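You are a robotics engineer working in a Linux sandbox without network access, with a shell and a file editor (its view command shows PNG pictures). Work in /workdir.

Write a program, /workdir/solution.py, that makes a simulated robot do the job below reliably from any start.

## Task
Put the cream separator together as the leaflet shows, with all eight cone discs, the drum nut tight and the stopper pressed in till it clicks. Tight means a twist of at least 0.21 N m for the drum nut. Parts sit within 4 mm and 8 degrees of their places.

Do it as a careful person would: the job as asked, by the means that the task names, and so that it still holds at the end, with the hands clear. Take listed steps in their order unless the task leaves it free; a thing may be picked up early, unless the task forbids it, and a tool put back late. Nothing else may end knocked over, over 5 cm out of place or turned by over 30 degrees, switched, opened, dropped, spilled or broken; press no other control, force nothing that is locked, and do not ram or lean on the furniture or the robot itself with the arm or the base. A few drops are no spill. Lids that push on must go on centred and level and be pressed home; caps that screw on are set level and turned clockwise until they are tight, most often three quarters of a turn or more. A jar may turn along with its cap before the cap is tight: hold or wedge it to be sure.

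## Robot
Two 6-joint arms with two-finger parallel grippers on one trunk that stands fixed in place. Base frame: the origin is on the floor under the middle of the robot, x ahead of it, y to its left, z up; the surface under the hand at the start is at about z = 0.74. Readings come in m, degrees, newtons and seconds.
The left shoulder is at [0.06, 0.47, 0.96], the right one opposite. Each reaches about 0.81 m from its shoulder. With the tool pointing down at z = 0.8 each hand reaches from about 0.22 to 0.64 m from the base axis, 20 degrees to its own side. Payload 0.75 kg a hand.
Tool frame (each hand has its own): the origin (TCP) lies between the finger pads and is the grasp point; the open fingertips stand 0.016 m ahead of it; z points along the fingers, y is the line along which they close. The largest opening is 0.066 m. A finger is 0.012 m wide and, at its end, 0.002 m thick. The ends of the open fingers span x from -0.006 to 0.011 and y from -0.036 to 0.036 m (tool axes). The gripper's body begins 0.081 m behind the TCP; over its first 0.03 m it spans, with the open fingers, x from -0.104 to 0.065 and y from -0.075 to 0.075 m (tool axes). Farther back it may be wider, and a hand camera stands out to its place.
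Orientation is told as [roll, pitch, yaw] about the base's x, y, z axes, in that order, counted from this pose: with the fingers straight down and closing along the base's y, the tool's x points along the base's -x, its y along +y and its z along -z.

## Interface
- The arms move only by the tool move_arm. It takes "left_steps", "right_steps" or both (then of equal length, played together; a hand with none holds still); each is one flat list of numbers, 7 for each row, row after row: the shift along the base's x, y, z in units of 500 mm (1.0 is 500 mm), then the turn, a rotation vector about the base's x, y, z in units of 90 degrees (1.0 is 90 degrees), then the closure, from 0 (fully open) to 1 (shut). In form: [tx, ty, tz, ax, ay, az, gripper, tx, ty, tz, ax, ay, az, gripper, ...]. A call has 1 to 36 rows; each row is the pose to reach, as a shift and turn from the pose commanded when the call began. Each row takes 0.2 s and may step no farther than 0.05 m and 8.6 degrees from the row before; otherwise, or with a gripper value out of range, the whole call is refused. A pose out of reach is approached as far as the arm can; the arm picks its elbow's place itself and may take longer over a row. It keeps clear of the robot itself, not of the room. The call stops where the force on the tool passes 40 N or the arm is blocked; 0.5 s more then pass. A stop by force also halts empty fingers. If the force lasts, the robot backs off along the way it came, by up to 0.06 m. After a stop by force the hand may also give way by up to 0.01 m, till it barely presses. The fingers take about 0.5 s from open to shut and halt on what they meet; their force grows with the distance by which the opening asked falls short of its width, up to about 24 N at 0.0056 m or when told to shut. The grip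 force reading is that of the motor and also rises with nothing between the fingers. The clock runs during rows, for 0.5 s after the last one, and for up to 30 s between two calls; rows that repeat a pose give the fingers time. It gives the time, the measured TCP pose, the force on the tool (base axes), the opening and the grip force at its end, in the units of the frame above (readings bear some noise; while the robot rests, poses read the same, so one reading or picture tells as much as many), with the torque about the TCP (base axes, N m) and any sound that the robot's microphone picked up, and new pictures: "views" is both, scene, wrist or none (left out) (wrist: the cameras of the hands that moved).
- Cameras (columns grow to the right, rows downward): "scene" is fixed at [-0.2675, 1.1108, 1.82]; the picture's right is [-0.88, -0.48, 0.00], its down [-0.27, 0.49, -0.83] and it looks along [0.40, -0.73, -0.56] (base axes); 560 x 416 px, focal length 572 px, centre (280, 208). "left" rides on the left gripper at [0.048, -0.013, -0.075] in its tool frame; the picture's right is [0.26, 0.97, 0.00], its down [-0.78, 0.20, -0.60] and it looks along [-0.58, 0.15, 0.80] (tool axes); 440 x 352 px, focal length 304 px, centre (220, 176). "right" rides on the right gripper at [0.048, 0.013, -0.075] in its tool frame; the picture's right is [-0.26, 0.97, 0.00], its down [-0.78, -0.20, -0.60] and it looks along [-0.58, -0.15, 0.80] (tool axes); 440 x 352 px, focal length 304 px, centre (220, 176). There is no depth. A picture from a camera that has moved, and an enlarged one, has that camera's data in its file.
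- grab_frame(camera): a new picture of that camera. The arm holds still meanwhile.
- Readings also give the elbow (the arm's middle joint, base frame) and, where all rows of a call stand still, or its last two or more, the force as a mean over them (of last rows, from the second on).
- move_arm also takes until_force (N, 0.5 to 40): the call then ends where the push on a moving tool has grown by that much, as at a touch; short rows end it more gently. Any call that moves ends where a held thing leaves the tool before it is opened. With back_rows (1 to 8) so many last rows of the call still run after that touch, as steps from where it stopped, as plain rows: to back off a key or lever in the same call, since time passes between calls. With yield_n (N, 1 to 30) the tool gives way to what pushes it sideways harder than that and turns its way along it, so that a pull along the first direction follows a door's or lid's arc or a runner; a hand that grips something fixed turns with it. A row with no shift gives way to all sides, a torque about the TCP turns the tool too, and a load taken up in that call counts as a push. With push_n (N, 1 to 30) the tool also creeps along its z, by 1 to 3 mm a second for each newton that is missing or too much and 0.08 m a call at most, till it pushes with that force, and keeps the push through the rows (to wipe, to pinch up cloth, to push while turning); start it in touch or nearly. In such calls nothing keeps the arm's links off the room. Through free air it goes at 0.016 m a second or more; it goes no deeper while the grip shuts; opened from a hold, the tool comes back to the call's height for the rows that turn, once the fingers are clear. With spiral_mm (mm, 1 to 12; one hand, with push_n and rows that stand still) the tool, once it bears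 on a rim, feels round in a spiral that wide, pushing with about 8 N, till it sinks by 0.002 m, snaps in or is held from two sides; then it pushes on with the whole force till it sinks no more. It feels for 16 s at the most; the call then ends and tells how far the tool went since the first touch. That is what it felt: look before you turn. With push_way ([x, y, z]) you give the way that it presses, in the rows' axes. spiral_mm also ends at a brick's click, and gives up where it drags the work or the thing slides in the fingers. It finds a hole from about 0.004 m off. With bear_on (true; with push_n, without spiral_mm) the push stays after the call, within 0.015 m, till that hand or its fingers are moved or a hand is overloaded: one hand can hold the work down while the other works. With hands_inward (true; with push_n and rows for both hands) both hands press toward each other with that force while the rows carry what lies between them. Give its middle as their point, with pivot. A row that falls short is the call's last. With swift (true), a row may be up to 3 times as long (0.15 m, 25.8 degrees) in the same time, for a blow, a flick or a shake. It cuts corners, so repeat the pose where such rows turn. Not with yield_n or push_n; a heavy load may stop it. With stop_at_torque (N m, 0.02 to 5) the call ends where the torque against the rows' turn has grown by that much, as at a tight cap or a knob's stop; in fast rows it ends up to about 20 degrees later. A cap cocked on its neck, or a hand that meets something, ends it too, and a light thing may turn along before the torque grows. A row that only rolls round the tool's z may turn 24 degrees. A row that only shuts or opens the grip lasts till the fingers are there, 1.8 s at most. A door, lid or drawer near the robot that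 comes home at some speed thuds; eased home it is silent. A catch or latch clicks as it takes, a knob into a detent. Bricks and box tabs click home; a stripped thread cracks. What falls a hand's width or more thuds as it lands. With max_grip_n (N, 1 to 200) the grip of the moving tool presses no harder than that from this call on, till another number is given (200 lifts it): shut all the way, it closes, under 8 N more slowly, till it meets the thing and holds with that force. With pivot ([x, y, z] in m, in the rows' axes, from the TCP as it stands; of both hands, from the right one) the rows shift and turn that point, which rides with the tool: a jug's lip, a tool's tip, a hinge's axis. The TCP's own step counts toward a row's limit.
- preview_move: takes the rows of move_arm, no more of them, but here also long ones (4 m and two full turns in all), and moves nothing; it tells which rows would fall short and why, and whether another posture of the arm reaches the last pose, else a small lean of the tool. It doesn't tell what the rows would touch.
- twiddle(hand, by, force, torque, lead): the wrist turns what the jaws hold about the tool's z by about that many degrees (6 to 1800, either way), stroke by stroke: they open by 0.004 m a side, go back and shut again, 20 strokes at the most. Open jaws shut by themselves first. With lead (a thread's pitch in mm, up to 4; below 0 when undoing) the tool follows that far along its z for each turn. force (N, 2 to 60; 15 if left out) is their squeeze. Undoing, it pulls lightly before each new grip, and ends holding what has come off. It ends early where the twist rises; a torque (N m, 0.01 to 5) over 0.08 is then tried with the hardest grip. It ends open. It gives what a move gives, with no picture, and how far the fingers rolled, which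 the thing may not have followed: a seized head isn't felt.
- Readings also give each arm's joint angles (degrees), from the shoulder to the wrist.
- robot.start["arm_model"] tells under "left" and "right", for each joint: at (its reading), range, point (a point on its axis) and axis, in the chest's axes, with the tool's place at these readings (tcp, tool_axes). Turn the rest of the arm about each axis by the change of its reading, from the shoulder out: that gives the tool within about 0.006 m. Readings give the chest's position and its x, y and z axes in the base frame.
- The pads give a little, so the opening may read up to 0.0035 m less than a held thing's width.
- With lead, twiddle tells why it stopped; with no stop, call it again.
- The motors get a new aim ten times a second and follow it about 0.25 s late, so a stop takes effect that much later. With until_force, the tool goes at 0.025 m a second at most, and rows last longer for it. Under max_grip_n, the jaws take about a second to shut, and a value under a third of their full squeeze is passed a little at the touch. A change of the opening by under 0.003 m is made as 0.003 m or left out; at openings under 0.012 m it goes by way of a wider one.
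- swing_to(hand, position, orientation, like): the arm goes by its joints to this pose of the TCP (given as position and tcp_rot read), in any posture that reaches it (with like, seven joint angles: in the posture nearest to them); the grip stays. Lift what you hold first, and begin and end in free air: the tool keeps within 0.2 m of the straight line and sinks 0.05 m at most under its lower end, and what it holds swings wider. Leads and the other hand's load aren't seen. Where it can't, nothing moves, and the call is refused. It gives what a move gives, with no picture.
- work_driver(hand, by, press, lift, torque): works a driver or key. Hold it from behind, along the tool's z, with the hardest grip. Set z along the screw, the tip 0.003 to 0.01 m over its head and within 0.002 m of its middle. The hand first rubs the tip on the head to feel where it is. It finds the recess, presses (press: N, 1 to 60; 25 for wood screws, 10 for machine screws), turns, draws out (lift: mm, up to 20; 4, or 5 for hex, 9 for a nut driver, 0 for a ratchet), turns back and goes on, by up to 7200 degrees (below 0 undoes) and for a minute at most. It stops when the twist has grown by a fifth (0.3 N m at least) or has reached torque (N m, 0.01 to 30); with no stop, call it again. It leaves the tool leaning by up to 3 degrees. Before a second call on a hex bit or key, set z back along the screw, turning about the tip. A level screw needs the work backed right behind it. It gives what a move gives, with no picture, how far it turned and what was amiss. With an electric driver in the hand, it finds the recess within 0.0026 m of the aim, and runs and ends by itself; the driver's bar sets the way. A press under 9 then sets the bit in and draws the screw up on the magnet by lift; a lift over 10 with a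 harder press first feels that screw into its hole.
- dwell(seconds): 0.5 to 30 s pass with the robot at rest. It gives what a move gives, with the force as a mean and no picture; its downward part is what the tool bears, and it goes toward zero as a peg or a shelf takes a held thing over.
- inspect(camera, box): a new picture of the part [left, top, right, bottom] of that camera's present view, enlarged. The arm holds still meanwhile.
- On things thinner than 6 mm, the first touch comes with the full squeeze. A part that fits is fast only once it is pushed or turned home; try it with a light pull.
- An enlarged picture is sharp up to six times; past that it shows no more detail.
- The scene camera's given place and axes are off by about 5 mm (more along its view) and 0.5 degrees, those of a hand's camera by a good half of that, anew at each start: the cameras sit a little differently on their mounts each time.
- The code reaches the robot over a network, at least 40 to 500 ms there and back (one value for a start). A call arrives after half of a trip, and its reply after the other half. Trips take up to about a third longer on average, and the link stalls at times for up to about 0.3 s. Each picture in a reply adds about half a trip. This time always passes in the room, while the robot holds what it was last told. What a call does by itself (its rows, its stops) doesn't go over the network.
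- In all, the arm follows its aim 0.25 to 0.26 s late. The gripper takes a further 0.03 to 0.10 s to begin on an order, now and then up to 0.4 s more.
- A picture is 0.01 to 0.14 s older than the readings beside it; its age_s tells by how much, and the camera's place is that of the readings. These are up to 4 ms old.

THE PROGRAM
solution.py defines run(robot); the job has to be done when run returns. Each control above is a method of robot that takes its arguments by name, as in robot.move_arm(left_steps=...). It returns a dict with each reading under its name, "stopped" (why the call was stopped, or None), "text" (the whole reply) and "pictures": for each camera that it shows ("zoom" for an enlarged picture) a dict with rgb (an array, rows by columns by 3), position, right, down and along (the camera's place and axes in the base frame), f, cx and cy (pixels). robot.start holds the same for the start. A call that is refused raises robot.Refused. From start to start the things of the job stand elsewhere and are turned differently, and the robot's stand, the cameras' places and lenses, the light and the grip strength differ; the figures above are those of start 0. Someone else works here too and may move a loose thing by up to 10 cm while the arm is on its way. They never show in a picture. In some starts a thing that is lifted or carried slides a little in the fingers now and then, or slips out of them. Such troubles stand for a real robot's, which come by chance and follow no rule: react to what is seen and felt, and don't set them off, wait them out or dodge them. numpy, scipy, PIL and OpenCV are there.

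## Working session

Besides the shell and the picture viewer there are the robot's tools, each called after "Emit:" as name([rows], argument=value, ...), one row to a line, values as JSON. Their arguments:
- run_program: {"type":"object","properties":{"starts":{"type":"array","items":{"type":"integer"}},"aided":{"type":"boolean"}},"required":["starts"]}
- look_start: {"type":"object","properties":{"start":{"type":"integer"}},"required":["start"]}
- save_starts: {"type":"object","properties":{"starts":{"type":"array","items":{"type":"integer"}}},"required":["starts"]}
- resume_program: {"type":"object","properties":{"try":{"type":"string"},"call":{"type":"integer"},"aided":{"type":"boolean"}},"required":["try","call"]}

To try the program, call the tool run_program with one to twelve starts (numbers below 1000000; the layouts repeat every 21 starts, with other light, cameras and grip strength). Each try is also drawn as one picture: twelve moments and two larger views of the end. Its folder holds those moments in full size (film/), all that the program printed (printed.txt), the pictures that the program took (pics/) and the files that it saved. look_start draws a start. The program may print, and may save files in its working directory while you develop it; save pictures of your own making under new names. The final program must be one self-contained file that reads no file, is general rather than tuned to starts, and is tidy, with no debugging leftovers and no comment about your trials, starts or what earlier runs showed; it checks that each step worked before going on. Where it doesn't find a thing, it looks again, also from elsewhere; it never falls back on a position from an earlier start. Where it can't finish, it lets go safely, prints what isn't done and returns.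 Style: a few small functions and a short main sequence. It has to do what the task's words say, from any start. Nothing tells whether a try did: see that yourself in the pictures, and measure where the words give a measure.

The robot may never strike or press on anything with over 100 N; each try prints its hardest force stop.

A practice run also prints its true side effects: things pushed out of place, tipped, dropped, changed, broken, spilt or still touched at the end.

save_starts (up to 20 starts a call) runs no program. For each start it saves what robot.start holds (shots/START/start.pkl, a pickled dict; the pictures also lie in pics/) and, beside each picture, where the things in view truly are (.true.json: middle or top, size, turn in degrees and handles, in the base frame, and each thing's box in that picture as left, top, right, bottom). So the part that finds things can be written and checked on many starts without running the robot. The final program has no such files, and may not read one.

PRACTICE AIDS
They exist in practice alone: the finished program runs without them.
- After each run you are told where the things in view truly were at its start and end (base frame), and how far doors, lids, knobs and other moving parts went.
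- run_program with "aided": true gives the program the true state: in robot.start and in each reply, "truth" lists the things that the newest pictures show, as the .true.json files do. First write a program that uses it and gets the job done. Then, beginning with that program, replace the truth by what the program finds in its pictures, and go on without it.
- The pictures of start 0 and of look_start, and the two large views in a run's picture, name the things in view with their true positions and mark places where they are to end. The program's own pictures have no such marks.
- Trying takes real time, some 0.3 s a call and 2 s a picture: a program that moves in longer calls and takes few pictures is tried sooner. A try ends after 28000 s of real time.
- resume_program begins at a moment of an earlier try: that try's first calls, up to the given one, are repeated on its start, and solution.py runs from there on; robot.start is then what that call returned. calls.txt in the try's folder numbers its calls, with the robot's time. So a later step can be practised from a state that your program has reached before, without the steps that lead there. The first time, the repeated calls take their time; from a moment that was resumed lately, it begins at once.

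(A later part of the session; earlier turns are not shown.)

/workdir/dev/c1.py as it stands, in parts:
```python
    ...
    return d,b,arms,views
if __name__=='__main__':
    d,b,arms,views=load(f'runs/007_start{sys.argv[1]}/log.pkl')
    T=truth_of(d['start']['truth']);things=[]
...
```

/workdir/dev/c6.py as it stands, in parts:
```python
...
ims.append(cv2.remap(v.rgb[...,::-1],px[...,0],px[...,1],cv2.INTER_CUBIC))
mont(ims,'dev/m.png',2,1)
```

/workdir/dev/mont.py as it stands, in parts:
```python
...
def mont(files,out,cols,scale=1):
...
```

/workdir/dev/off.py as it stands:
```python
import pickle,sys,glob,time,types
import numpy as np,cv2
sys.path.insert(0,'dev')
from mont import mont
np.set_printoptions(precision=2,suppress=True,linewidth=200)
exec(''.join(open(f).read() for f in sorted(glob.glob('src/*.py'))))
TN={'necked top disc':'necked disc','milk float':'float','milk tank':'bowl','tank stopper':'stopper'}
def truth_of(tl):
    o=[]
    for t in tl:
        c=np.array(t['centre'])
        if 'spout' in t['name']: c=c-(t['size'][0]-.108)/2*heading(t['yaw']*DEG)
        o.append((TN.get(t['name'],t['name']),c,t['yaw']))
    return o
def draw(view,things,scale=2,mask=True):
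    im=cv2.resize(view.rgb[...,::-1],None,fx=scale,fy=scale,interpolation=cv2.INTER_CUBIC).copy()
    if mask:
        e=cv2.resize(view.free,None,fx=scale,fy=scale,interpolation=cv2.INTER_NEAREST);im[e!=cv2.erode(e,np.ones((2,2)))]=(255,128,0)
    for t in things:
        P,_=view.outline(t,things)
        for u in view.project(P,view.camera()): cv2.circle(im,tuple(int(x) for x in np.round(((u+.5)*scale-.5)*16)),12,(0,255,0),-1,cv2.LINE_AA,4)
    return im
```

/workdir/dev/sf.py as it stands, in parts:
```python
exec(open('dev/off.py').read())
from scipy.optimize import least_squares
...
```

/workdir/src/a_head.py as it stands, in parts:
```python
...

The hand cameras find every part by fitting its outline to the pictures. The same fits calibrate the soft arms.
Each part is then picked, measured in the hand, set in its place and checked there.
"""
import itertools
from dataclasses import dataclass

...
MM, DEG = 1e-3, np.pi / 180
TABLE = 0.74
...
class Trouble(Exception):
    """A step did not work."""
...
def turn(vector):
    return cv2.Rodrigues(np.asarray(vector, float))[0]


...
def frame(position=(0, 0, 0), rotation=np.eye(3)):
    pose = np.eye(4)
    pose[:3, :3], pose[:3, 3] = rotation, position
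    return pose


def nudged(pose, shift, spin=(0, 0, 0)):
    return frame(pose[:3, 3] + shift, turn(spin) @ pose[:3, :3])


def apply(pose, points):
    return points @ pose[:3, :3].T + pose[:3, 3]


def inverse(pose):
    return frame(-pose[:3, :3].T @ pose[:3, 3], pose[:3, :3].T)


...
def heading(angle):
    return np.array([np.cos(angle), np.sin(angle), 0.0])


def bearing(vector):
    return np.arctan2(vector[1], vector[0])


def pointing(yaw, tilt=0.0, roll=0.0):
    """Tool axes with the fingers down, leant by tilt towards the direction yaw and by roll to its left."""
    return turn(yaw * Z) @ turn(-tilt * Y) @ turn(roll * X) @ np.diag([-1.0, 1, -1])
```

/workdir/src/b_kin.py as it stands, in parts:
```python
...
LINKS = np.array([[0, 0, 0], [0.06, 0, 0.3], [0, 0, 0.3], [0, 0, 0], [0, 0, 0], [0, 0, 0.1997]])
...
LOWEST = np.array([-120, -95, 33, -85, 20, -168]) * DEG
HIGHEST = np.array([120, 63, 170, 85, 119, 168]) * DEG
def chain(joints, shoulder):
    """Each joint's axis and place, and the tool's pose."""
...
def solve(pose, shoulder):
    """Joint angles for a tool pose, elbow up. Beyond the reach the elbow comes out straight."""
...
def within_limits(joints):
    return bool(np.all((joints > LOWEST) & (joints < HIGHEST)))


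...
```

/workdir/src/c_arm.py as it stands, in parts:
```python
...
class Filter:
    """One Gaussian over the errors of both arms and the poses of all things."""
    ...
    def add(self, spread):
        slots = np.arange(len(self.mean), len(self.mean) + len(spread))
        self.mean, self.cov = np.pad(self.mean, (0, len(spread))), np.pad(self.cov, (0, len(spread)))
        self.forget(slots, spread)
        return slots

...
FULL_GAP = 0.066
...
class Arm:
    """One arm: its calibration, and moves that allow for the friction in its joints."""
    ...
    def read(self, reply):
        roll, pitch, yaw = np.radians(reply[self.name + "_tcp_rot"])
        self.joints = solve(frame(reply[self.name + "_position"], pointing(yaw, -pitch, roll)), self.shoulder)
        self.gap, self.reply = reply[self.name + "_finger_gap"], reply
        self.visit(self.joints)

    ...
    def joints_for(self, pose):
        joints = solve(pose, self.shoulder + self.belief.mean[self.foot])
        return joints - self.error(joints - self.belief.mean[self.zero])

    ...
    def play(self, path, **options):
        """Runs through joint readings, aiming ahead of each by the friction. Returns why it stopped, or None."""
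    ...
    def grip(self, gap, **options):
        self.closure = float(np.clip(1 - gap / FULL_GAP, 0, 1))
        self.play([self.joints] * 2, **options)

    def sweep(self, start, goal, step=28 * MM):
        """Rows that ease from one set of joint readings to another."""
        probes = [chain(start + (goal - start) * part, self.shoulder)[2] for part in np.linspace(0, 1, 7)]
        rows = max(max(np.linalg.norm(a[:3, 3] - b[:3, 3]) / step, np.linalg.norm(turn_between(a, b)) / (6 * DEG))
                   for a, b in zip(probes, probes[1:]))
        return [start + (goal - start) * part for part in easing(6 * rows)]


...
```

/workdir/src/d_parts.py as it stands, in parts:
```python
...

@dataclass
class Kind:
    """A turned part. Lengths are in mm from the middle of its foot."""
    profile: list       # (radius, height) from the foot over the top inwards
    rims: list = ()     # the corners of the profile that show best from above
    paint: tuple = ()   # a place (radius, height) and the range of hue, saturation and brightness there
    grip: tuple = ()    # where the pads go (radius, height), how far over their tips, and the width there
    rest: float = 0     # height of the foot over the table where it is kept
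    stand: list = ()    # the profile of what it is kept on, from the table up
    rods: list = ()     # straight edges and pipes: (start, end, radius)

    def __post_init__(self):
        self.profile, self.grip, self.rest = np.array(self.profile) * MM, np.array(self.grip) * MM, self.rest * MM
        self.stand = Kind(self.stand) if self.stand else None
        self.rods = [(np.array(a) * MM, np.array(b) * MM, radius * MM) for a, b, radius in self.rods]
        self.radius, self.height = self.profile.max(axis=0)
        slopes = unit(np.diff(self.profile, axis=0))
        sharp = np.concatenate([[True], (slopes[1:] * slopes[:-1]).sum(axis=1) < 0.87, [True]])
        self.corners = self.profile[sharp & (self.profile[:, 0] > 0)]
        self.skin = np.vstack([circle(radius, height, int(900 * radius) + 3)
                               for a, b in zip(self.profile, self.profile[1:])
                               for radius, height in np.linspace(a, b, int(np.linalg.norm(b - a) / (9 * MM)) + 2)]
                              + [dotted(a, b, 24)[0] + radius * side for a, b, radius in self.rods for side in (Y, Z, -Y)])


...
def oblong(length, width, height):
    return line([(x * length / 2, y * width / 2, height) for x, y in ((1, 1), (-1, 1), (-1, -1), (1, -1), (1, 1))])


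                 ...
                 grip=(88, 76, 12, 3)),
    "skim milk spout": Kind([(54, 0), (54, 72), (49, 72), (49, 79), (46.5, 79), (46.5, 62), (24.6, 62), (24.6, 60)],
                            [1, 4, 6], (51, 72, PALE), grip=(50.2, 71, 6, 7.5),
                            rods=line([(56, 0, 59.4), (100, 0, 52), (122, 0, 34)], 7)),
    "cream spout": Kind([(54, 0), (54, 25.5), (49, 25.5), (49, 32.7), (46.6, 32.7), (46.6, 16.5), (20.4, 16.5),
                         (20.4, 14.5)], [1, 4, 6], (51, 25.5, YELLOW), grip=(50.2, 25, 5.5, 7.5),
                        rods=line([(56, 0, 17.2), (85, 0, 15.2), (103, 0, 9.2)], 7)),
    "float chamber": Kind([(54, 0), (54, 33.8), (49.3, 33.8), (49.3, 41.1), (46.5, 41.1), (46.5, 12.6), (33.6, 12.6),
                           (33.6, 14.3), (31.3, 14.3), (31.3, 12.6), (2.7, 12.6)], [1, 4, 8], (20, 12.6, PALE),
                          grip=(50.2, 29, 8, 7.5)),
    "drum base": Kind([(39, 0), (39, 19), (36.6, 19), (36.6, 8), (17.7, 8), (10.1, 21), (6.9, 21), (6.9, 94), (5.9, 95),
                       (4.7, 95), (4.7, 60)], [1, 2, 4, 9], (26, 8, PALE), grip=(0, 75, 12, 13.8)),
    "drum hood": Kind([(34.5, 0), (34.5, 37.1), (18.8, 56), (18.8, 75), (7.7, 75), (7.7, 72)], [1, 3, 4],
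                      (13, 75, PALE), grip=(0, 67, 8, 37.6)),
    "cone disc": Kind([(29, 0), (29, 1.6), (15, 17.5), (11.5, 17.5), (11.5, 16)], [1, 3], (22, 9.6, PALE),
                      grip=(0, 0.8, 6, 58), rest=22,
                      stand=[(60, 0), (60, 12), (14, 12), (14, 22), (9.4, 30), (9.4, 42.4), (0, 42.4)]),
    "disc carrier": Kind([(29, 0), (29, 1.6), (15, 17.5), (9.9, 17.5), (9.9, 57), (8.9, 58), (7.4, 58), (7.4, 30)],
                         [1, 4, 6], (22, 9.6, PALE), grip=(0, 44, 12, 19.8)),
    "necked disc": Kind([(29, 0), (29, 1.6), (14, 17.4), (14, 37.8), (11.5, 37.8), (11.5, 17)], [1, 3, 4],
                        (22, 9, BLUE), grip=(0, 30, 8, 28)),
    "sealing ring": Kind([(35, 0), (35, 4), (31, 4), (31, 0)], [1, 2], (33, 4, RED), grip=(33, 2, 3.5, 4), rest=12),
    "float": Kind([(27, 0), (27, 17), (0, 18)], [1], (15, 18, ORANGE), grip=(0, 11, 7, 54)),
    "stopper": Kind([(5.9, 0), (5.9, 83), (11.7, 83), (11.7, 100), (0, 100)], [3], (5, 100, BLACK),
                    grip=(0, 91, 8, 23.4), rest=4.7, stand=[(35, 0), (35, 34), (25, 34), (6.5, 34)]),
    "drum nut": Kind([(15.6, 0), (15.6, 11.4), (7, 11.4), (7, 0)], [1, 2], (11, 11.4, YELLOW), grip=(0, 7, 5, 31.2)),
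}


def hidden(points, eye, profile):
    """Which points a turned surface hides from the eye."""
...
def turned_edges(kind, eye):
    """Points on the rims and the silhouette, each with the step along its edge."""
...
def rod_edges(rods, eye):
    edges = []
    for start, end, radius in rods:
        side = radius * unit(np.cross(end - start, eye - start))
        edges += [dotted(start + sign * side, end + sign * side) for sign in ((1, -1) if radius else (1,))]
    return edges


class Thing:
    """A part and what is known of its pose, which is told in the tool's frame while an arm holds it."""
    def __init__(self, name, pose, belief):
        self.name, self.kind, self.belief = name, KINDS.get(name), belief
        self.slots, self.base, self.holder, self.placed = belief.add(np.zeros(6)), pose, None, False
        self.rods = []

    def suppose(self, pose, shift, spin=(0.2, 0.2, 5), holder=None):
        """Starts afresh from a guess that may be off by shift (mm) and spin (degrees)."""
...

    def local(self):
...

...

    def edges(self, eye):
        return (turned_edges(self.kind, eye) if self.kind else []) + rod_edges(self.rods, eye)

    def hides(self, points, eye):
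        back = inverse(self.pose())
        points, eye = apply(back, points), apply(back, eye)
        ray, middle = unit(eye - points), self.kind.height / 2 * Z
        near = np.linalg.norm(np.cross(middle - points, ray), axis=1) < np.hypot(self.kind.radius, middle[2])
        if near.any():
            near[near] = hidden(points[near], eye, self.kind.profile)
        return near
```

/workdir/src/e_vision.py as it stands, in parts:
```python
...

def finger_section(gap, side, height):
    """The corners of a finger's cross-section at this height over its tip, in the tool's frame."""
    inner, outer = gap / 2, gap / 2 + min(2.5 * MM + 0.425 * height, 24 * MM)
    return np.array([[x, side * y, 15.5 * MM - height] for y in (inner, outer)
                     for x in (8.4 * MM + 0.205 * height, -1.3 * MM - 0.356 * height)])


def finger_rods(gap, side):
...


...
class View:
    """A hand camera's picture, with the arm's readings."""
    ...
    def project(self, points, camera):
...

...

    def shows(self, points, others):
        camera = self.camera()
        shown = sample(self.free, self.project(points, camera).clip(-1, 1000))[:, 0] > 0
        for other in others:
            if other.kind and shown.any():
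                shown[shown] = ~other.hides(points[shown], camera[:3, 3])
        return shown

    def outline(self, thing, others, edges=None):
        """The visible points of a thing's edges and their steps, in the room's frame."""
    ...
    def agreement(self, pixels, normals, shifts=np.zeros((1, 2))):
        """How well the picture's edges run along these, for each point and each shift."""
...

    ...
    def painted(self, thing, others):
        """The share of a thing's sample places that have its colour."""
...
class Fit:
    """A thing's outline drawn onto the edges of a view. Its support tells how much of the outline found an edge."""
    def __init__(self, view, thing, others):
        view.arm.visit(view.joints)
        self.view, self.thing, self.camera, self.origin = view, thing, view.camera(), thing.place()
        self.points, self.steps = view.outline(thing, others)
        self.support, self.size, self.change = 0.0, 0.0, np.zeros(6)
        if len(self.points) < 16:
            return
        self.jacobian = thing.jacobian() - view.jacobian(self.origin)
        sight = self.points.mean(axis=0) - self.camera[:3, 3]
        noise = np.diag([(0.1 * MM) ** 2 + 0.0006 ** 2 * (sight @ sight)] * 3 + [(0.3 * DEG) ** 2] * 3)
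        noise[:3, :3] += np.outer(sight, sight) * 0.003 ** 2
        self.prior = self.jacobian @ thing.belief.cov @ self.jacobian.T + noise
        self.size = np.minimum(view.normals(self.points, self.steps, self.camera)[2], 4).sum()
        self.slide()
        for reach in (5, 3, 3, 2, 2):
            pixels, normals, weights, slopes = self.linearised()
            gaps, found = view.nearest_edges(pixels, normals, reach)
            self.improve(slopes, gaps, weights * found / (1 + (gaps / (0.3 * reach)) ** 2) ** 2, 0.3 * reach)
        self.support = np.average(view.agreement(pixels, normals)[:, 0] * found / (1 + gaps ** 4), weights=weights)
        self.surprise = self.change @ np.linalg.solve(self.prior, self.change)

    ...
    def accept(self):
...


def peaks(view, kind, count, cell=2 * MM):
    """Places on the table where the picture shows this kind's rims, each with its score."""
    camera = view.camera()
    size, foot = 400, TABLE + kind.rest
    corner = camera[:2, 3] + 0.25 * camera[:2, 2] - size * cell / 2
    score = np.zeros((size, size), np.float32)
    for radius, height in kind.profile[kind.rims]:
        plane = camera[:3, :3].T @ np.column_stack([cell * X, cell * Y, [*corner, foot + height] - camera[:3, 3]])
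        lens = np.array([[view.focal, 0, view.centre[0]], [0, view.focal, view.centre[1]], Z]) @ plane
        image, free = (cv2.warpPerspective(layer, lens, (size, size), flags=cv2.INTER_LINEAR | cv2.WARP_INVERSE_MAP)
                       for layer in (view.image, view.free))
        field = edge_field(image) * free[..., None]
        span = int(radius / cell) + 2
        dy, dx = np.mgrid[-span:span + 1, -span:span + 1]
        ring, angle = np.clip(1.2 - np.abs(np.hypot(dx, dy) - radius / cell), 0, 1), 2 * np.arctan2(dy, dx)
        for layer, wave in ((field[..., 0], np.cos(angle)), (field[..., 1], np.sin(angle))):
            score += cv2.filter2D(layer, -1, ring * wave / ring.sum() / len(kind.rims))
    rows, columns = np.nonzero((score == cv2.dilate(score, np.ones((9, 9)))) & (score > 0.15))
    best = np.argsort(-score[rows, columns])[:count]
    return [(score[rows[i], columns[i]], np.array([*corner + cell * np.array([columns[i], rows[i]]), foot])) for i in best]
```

```bash
cd /workdir; python3 - <<'E'
s=open('src/d_parts.py').read()
s=s.replace('''@dataclass
class Kind:''','''@dataclass(eq=False)
class Kind:''')
s=s.replace("    stand: list = ()    # the profile of what it is kept on, from the table up\n","    stand: str = None   # what it is kept on\n")
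s=s.replace("        self.stand = Kind(self.stand) if self.stand else None\n","        self.shell = np.vstack([self.profile[1::-1] - [MM, 0], self.profile])\n")
s=s.replace('''grip=(0, 0.8, 6, 58), rest=22,
                      stand=[(60, 0), (60, 12), (14, 12), (14, 22), (9.4, 30), (9.4, 42.4), (0, 42.4)]),''','''grip=(0, 0.8, 6, 58), rest=22, stand="peg"),''')
s=s.replace("grip=(33, 2, 3.5, 4), rest=12),","grip=(33, 2, 3.5, 4),\n                         rest=12, stand=\"bar\"),")
s=s.replace("stand=[(35, 0), (35, 34), (25, 34), (6.5, 34)]),",'stand="block"),')
s=s.replace('''grip=(0, 7, 5, 31.2)),
}''','''grip=(0, 7, 5, 31.2)),
    "peg": Kind([(9.4, 12), (9.4, 42.4), (0, 42.4)], [1]),
    "block": Kind([(34, 0), (34, 34), (6.5, 34)]),
    "bar": Kind([(1, 0), (1, 1)], rods=oblong(90, 24, 12)),
}''')
s=s.replace("self.corners = self.profile[sharp & (self.profile[:, 0] > 0)]","self.corners = self.profile[sharp & (self.profile[:, 0] > MM)]")
s=s.replace('''        self.slots, self.base, self.holder, self.placed = belief.add(np.zeros(6)), pose, None, False
        self.rods = []
''','''        self.slots, self.base, self.holder, self.stand = belief.add(np.zeros(6)), pose, None, None
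        self.rods = []
''')
s=s.replace("hidden(points[near], eye, self.kind.profile)","hidden(points[near], eye, self.kind.shell)")
s=s.replace('''    def edges(self, eye):
        return (turned_edges(self.kind, eye) if self.kind else []) + rod_edges(self.rods, eye)
''','''    def skin(self):
        return apply(self.pose(), self.kind.skin)

    def edges(self, eye):
        return (turned_edges(self.kind, eye) if self.kind else []) + rod_edges(self.rods, eye)
''')
open('src/d_parts.py','w').write(s)
s=open('src/a_head.py').read()
s=s.replace("import itertools\n","import functools\nimport itertools\n").replace("import numpy as np\n","import numpy as np\nfrom scipy.spatial import ConvexHull\n")
open('src/a_head.py','w').write(s)
s=open('src/e_vision.py').read()
s=s.replace("def peaks(view, kind, count, cell=2 * MM):","@functools.cache\ndef peaks(view, kind, foot, count=20, cell=2 * MM):")
s=s.replace("size, foot = 400, TABLE + kind.rest\n","size = 400\n")
open('src/e_vision.py','w').write(s)
E
cat > src/f_plan.py <<'E'


# ---------------------------------------------------------------- keeping clear

def solid(corners):
    """A convex body: its corners and the planes that bound it."""
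    return corners, np.unique(ConvexHull(corners).equations.round(6), axis=0)


def brick(*spans):
    return solid(np.array(list(itertools.product(*spans))) * MM)


@functools.cache
def fingers(gap):
    return [solid(np.vstack([finger_section(gap, side, height * MM) for height in span]))
            for span in ((0, 12), (12, 50, 92)) for side in (1, -1)]


HAND = [brick((-25, 25), (-75, 75), (-100, -76)), brick((20, 68), (-30, 30), (-100, -65)),
        brick((-106, -20), (-30, 30), (-145, -95)), brick((-32, 32), (-35, 35), (-235, -95))]
PLATFORM = np.array([[x, y, 0.84] for x in (0.177, 0.15, 0.12, 0.09) for y in np.arange(-0.9, 0.9, 0.015)])


def distances(bodies, points):
    return np.array([(planes[:, :3] @ points.T + planes[:, 3:]).max(axis=0).min(initial=0.1) for _, planes in bodies])


def room(arm, joints, gap, points, load=(), own=np.zeros((0, 3))):
    """How far the fingers and their load, and how far hand and forearm are from the points and the table."""
    _, places, tool = chain(joints + arm.belief.mean[arm.zero], arm.shoulder)
    points = apply(inverse(tool), np.vstack([points, own]))
    foreign = np.arange(len(points)) < len(points) - len(own)
    sizes = np.einsum("ij,ij->i", points, points)
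    tips = distances(fingers(round(gap, 3)), points[foreign & (sizes < 0.11 ** 2)])
    tips = np.concatenate([tips, distances(load, points[sizes < 0.22 ** 2])])
    floor = [apply(tool, corners)[:, 2].min() - TABLE - 10 * MM for corners, _ in HAND]
    body = np.minimum(distances(HAND, points[(sizes < 0.27 ** 2) & (points[:, 2] < -0.03)]), floor)
    wrist, elbow = apply(inverse(tool), places[[3, 2]])
    far = points[points[:, 2] < -0.08] - wrist
    along = np.clip(far @ (elbow - wrist) / 0.3 ** 2, 0, 1)
    forearm = np.linalg.norm(far - np.outer(along, elbow - wrist), axis=1).min(initial=0.2) - 0.05
    return tips, np.append(body, forearm)


def strain(joints):
    """A cost that grows towards the joints' limits."""
    slack = np.minimum(joints - LOWEST, HIGHEST - joints)
    return np.sum((3 * DEG / (slack + 2 * DEG)) ** 2) + 0.1 * joints[3] ** 2 if slack.min() > 0 else np.inf


def crowding(tips, body):
    """A cost that grows as the hand nears things."""
    if tips.min() < -1 * MM or body.min() < 3 * MM:
        return np.inf
    return np.sum((3 * MM / (tips + 3 * MM)) ** 2) + np.sum((12 * MM / body) ** 2)


def raised(arm, joints, level):
    """The posture with the tool lifted to a level, drawn in where the reach asks for it."""
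    pose = arm.tool(joints)
    pose[2, 3] = max(pose[2, 3], level)
    wrist = pose[:3, 3] - pose[:3, 2] * LINKS[5, 2] - arm.shoulder
    pose[:2, 3] -= wrist[:2] * max(0, 1 - np.sqrt(max(0.588 ** 2 - wrist[2] ** 2, 0.04)) / np.hypot(*wrist[:2]))
    return np.clip(arm.joints_for(pose), LOWEST, HIGHEST)


def route(arm, goal, points, load=()):
    """Rows to the goal that keep clear: the lowest way over everything."""
    def space(joints):
        return min(part.min() for part in room(arm, joints, arm.gap, points, load))

    ends = [(arm.tool(joints)[:3, 3], space(joints) - 4 * MM) for joints in (arm.joints, goal)]

    def shortfall(joints):
        here = arm.tool(joints)[:3, 3]
        needed = min(28 * MM, *(gap + 0.2 * np.linalg.norm(here - end) for end, gap in ends))
        return max(needed - space(joints), needed + TABLE - here[2], 0)

    best, least = None, np.inf
    for level in [0, *np.arange(min(end[2] for end, _ in ends) + 0.04, 1.3, 0.04)]:
        stops = [arm.joints] + [raised(arm, end, level) for end in (arm.joints, goal) if arm.tool(end)[2, 3] < level]
        if len(stops) == 2 and ends[0][0][2] >= level:
            stops = [arm.joints, stops[1]]
        rows = [row for start, end in zip(stops, stops[1:] + [goal]) for row in arm.sweep(start, end)]
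        worst = max(shortfall(row) for row in rows)
        if worst < least:
            best, least = rows, worst
        if least == 0:
            break
    return best


# ---------------------------------------------------------------- choosing a hold

TILTS = np.arange(-40, 51, 10) * DEG
AZIMUTHS = np.arange(0, 360, 12) * DEG
TIP, PAD = 15.5 * MM, 3.5 * MM


def hand_on(kind, tilt, side, azimuth):
    """The tool's pose from the foot of a part that it holds; side tells which wall a pinch takes."""
    radius, height, depth, _ = kind.grip
    return (frame(rotation=turn(azimuth * Z)) @ frame((0, side * radius, height), pointing(0, tilt))
            @ frame((-PAD, 0, depth - TIP)))


def opening(kind):
    return min(kind.grip[3] + 16 * MM, FULL_GAP)


def hold_costs(arm, thing, site, lift, points, gap):
    """The cost of each hold (tilt, side, azimuth) on a part that stands at a site and is lifted off it."""
    costs = np.full((len(TILTS), 2, len(AZIMUTHS)), np.inf)
    own, points = apply(site, thing.kind.skin), points[np.linalg.norm(points - site[:3, 3], axis=1) < 0.55]
    for (i, tilt), (j, side), (k, azimuth) in itertools.product(
            enumerate(TILTS), enumerate((1, -1) if thing.kind.grip[0] else (1,)), enumerate(AZIMUTHS)):
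        pose = site @ hand_on(thing.kind, tilt, side, azimuth)
        if within_limits(solve(pose, arm.shoulder) + [0, 0, 8 * DEG, 0, 0, 0]):
            low, high = arm.joints_for(pose), arm.joints_for(nudged(pose, lift * Z))
            cost = max(strain(low), strain(high)) + 0.4 * tilt ** 2 + 0.02 * low[5] ** 2
            if cost < np.inf:
                costs[i, j, k] = cost + crowding(*room(arm, low, gap, points, own=own))
    return costs


def best_hold(taking, putting, turned):
    """The least cost of taking and putting, with its tilt, side and both azimuths. A turned part keeps its azimuth."""
    total = taking[..., :, None] + putting[..., None, :] + np.where(np.eye(len(AZIMUTHS)) + (not turned), 0, np.inf)
    i, j, take, put = np.unravel_index(total.argmin(), total.shape)
    return total.min(), TILTS[i], (1, -1)[j], AZIMUTHS[take], AZIMUTHS[put]
E
cat > src/g_bench.py <<'E'


# ---------------------------------------------------------------- the bench

SURVEY = {"right": [(70, 0.24, -15), (44, 0.24, -15), (18, 0.24, -15), (-8, 0.24, -15), (-34, 0.24, -15),
                    (-28, 0.5, 0), (-6, 0.5, 0), (16, 0.5, 0), (38, 0.5, 0), (60, 0.5, 0),
                    (45, 0.57, 30, 150), (20, 0.57, 30, 150), (-5, 0.57, 30, 150)],
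          "left": [(-15, 0.24, -15), (-42, 0.24, -15), (-70, 0.24, -15), (-70, 0.5, 0), (-50, 0.5, 0), (-30, 0.5, 0),
                   (-10, 0.5, 0), (-25, 0.55, 30, -150), (-50, 0.55, 30, -150)]}
PARKED = {"right": (-30, 0.25, 0), "left": (20, 0.25, 0)}
LOOSE = ["bowl", "skim milk spout", "cream spout", "float chamber", "drum base", "drum hood", "sealing ring",
         "disc carrier", "necked disc", *["cone disc"] * 8, "float", "stopper", "drum nut"]


def posture(arm, waist, radius, tilt, roll=0):
    """Joint readings with the tool well over the table, at a radius from the shoulder."""
    position = arm.shoulder + radius * heading(waist * DEG) + 0.07 * Z
    return solve(frame(position, pointing(waist * DEG, tilt * DEG)), arm.shoulder) + [0, 0, 0, 0, 0, roll * DEG]


class Bench:
    """The two arms and what they know of the table."""

    def __init__(self, robot):
        self.belief = Filter()
        self.right, self.left = self.arms = [Arm(robot, name, self.belief) for name in ("right", "left")]
        self.things, self.stack = [], []

    def named(self, name):
        return [thing for thing in self.things if thing.name == name and thing not in self.stack]

    def points(self, without=None):
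        skins = [thing.skin() for thing in self.things if thing is not without and not thing.holder]
        return np.vstack([PLATFORM, *skins])

    def go(self, arm, goal):
        """Takes an arm to these joint readings, with the other one out of its way."""
        other = self.left if arm is self.right else self.right
        parked = posture(other, *PARKED[other.name])
        for mover, joints in ((other, parked), (arm, goal)):
            if mover is arm or np.abs(mover.joints - joints).max() > 15 * DEG:
                load = [solid(apply(thing.local(), thing.kind.skin[::3])) for thing in self.things
                        if thing.holder is mover]
                if mover.play(route(mover, joints, self.points(), load)):
                    raise Trouble(f"the {mover.name} arm was stopped on its way")

    def picture(self, arm):
        arm.play([arm.joints], views="wrist")
        return View(arm, arm.reply["pictures"][arm.name])

    def measure(self, view, thing, least=0.4):
        """Fits a thing in a view and learns from the fit if it is a good one."""
        fit = Fit(view, thing, self.things)
        fit.good = fit.support > least and fit.surprise < 40
        if fit.good:
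            fit.accept()
        return fit

    def look(self, arm, thing):
        """Takes a picture, brings all that stands in it up to date, and returns the fit of this thing."""
        view = self.picture(arm)
        for other in self.things:
            if other is not thing and other.kind.rims and not other.holder and view.faces(other):
                self.measure(view, other, 0.5)
        return self.measure(view, thing)

    def calibrate(self, arm, views):
        """Finds how the camera sits on the hand from where it shows the fingers."""
        still = np.median([view.rgb for view in views], axis=0).astype(np.uint8)
        view = View(arm, dict(arm.reply["pictures"][arm.name], rgb=still))
        view.free[3:-3, 3:-3] = 1
        for side in (1, -1, 1, -1):
            finger = Thing("finger", np.eye(4), self.belief)
            finger.holder, finger.rods = arm, finger_rods(arm.gap, side)
            self.measure(view, finger)

    def tour(self, arm):
        views = []
        for stop in SURVEY[arm.name]:
            self.go(arm, posture(arm, *stop))
            views.append(self.picture(arm))
        return views

    def survey(self):
        views = []
        for arm in self.arms:
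            views += self.tour(arm)
            self.calibrate(arm, [view for view in views if view.arm is arm])
        for name in ["housing"] + LOOSE:
            thing = Thing(name, np.eye(4), self.belief)
            if not self.find(thing, views):
                raise Trouble(f"the {name} was not found")
        self.stack = self.named("housing")

    def guesses(self, thing, views, count=5):
        """Distinct free places where the views may show a thing, the likeliest first."""
        found, chosen = [], []
        taken = [(other.place()[:2], other.kind.radius) for other in self.things if other.kind.paint]
        for view in views:
            for score, place in peaks(view, thing.kind, TABLE + thing.kind.rest):
                if all(np.hypot(*(place[:2] - at)) > radius + thing.kind.radius - 10 * MM for at, radius in taken):
                    thing.base = frame(place)
                    found.append((score * (0.3 + view.painted(thing, ())), place, view))
        for _, place, view in sorted(found, key=lambda guess: -guess[0]):
            if len(chosen) < count and all(np.linalg.norm(place - other) > 15 * MM for other, _ in chosen):
                chosen.append((place, view))
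        return chosen

    def likeness(self, thing, place, view, views):
        """How well all views bear out that a thing stands at the place where one of them seems to show it."""
        thing.suppose(frame(place), (4, 4, 0.5))
        fits = [Fit(other, thing, self.things) for other in views if other.faces(thing)]
        support = sum(fit.support * fit.size for fit in fits) / (sum(fit.size for fit in fits) + 30)
        return support * (0.5 + 0.5 * view.painted(thing, self.things))

    def find(self, thing, views):
        """Searches the views for a thing on the table and, if it is there, adds it to what is known."""
        self.things = [other for other in self.things if other not in (thing, thing.stand)]
        thing.suppose(np.eye(4), (0, 0, 0))
        thing.rods = []
        rated = [(self.likeness(thing, *guess, views), *guess) for guess in self.guesses(thing, views)]
        likeness, place, first = max(rated, key=lambda guess: guess[0], default=(0, None, None))
        if likeness < 0.3:
            return False
        thing.suppose(frame(place), (20, 20, 0.5))
        views = sorted((view for view in views if view.faces(thing)), key=lambda view: view is not first)
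        for view in views:
            self.measure(view, thing, 0.35)
        self.things.append(thing)
        if thing.kind.stand:
            thing.stand = Thing(thing.kind.stand, np.eye(4), self.belief)
            thing.stand.suppose(frame([*thing.place()[:2], TABLE]), (1.5, 1.5, 0.5))
            self.things.append(thing.stand)
        for part in (thing, thing.stand):
            if part and part.kind.rods:
                self.orient(part, views)
        return True

    def orient(self, thing, views):
        """Finds how a thing with straight edges or a pipe is turned."""
        def merit(yaw):
            thing.base, total = frame(place, turn(yaw * Z)), 0
            for view in views:
                points, steps = view.outline(thing, (), functools.partial(rod_edges, thing.kind.rods))
                if len(points):
                    pixels, normals, lengths = view.normals(points, steps, view.camera())
                    total += lengths @ (view.agreement(pixels, normals, NEARBY).max(axis=1) - 0.3)
            return total

        place, thing.rods = thing.place(), thing.kind.rods
        thing.suppose(frame(place), (0, 0, 0))
        thing.suppose(frame(place, turn(max(np.arange(0, 360, 3) * DEG, key=merit) * Z)), (1, 1, 0.3), (0.2, 0.2, 3))
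        for view in views:
            self.measure(view, thing, 0.35)
E
python3 - <<'E'
s=open('/workdir/src/e_vision.py').read()
s=s.replace('''    def shows(self, points, others):''','''    def faces(self, thing):
        """Whether any of a thing can be in the picture."""
        camera = self.camera()
        points = apply(inverse(camera) @ thing.pose(), thing.kind.skin[::7])
        return np.any(np.all(self.focal * np.abs(points[:, :2]) < points[:, 2:] * self.centre, axis=1))

    def shows(self, points, others):''')
s=s.replace('''def finger_section(''','''NEARBY = np.array([[0, 0], [1.5, 0], [-1.5, 0], [0, 1.5], [0, -1.5]])


def finger_section(''',1)
s=s.replace("self.support, self.size, self.change = 0.0, 0.0, np.zeros(6)","self.support, self.size, self.surprise, self.change = 0.0, 0.0, 0.0, np.zeros(6)")
open('/workdir/src/e_vision.py','w').write(s)
s=open('/workdir/src/f_plan.py').read()
s=s.replace('''        if len(stops) == 2 and ends[0][0][2] >= level:
            stops = [arm.joints, stops[1]]
''','')
open('/workdir/src/f_plan.py','w').write(s)
E
cat > dev/c7.py <<'E'
exec(open('dev/off.py').read())
def load(f):
    d=pickle.load(open(f,'rb'));rb=types.SimpleNamespace(start=d['start']);B=Bench(rb);views=[]
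    for a in B.arms:
        vs=[]
        for l in d['log']:
            if l['arm']==a.name and l.get('tag','survey')=='survey': a.read(l['move']);vs.append(View(a,l['rep']['pictures'][a.name]));a.reply=l['rep']
        B.calibrate(a,vs);views+=vs
    return d,B,views
if __name__=='__main__':
    d,B,views=load(f'runs/007_start{sys.argv[1]}/log.pkl')
    T=truth_of(d['start']['truth']);t00=time.time()
    L=B.likeness
    def lk(*a):
        r=L(*a);print(f'{r:.2f}',end=' ');return r
    B.likeness=lk
    for name in ['housing']+LOOSE:
        th=Thing(name,np.eye(4),B.belief);t0=time.time();ok=B.find(th,views);print(name,ok,round(time.time()-t0,1))
    print(time.time()-t00)
    for th in B.things:
        e=[((th.place()-c)[:2]*1e3,y) for n,c,y in T if n==th.name]
        if th.name!='peg': print(th.name,th.place().round(4).tolist(),round(bearing(th.pose()[:3,0])/DEG,1),min(e,key=lambda x:np.linalg.norm(x[0])) if e else '')
    pickle.dump(B,open(f'/tmp/bench{sys.argv[1]}.pkl','wb'))
E
python3 dev/c7.py 2
```

```text
0.46 0.53 0.13 0.24 0.11 housing True 4.0
0.49 0.30 0.11 0.10 0.20 bowl True 1.3
0.54 0.26 0.18 0.13 0.12 skim milk spout True 2.3
0.66 0.13 0.22 0.06 0.06 cream spout True 2.5
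0.58 0.19 0.19 0.18 0.19 float chamber True 1.9
0.57 0.14 0.18 0.17 0.17 drum base True 2.0
0.68 0.18 0.20 0.16 0.21 drum hood True 1.4
0.65 0.15 0.20 0.22 0.21 sealing ring True 1.7
0.56 0.29 0.27 0.27 0.33 disc carrier True 1.4
0.68 0.12 0.18 0.18 0.18 necked disc True 1.5
0.62 0.60 0.55 0.57 0.65 cone disc True 1.1
0.63 0.61 0.55 0.58 0.61 cone disc True 0.3
0.62 0.55 0.58 0.61 0.59 cone disc True 0.3
0.56 0.59 0.62 0.59 0.62 cone disc True 0.3
0.56 0.59 0.61 0.59 0.18 cone disc True 0.3
0.56 0.59 0.59 0.29 0.18 cone disc True 0.3
0.57 0.59 0.18 0.28 0.16 cone disc True 0.3
0.57 0.28 0.18 0.16 0.16 cone disc True 0.3
0.77 0.14 0.12 0.09 0.18 float True 0.7
0.13 0.16 0.17 0.33 0.20 stopper True 0.8
0.71 0.30 0.23 0.12 0.10 drum nut True 0.9
25.48697304725647
housing [0.4739, -0.0469, 0.7398] 0.4 
bowl [0.6525, -0.4634, 0.7399] 0.3 
skim milk spout [0.2923, -0.2809, 0.7401] -96.4 (array([2.9 , 1.36]), -97.0)
cream spout [0.4843, -0.1951, 0.7396] -101.1 (array([2.81, 2.98]), -102.0)
float chamber [0.4533, -0.4425, 0.7398] -0.5 (array([4.32, 2.53]), 170.0)
drum base [0.3401, 0.0058, 0.7399] -0.5 (array([-0.92,  1.76]), -39.0)
drum hood [0.4736, 0.2102, 0.7398] -1.4 (array([-4.42,  3.17]), 137.0)
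sealing ring [0.2609, -0.1304, 0.7516] -0.1 (array([0.94, 1.56]), -63.0)
bar [0.2609, -0.1306, 0.74] 27.9 
disc carrier [0.5436, 0.0704, 0.7404] 0.0 (array([-0.44,  4.39]), 147.0)
necked disc [0.4961, 0.339, 0.7396] -0.1 (array([-4.92,  3.97]), 169.0)
cone disc [0.3594, 0.3931, 0.7622] -0.0 (array([-6.55,  2.11]), -94.0)
cone disc [0.3456, 0.1355, 0.7622] 0.0 (array([-3.4 ,  1.53]), -94.0)
cone disc [0.2739, 0.3976, 0.7622] -0.1 (array([-6.07,  0.58]), -94.0)
cone disc [0.2599, 0.1413, 0.7622] 0.0 (array([-3.15,  2.33]), -94.0)
cone disc [0.3505, 0.2222, 0.7622] 0.0 (array([-4.51,  3.25]), -94.0)
cone disc [0.3548, 0.308, 0.7623] -0.0 (array([-5.2 ,  3.02]), -94.0)
cone disc [0.269, 0.3123, 0.762] 0.0 (array([-5.96,  1.28]), -94.0)
cone disc [0.2638, 0.2271, 0.7621] 0.0 (array([-5.21,  2.11]), -94.0)
float [0.5815, 0.2187, 0.7403] 0.1 
stopper [0.6156, -0.2148, 0.7447] 0.0 
block [0.6156, -0.2148, 0.74] 0.0 
drum nut [0.6329, -0.1458, 0.74] -0.0 
```

```bash
cd /workdir; cat > dev/c8.py <<'E'
exec(open('dev/c7.py').read().split("if __name__")[0])
d,B,views=load(f'runs/007_start{sys.argv[1]}/log.pkl')
for name in ['housing']+LOOSE: B.find(Thing(name,np.eye(4),B.belief),views)
st=B.named('stopper')[0];ims=[]
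for v in views:
    if v.faces(st):
        f=Fit(v,st,B.things)
        u=v.project(st.place()[None]+[0,0,.05],v.camera())[0]*3
        im=draw(v,[t for t in B.things],3);im=cv2.copyMakeBorder(im,300,300,300,300,0)
        x,y=(u+300).astype(int).clip(150,1400);ims.append(im[y-150:y+150,x-150:x+150]);print(round(f.support,2),round(f.size),v.painted(st,B.things))
mont(ims,'dev/m.png',4,1)
b=B.belief
for a in B.arms: print(b.mean[a.zero]/DEG,b.mean[a.sag]/DEG,b.mean[a.foot]/MM,b.mean[a.mount]*[1e3,1e3,1e3,57,57,57])
E
python3 dev/c8.py 2
```

```text
0.0 0 0.5
0.72 77 0.5
0.0 0 0.5
0.0 0 0.5
0.0 0 0.5
0.56 133 1.0
[ 0.53  0.49 -0.2   0.07 -0.77  0.43] [ 0.   -0.   -0.03  0.01 -0.23  0.  ] [ 1.38 -1.91  1.64] [-0.06 -0.36 -0.52 -0.09  0.04 -0.01]
[ 1.69 -0.84  0.87 -3.83  2.41 -1.71] [ 0.   -0.    0.05 -0.    0.36  0.  ] [ 2.97  0.16 -1.27] [-2.96  0.89 -2.85 -0.4   0.01 -0.12]
```

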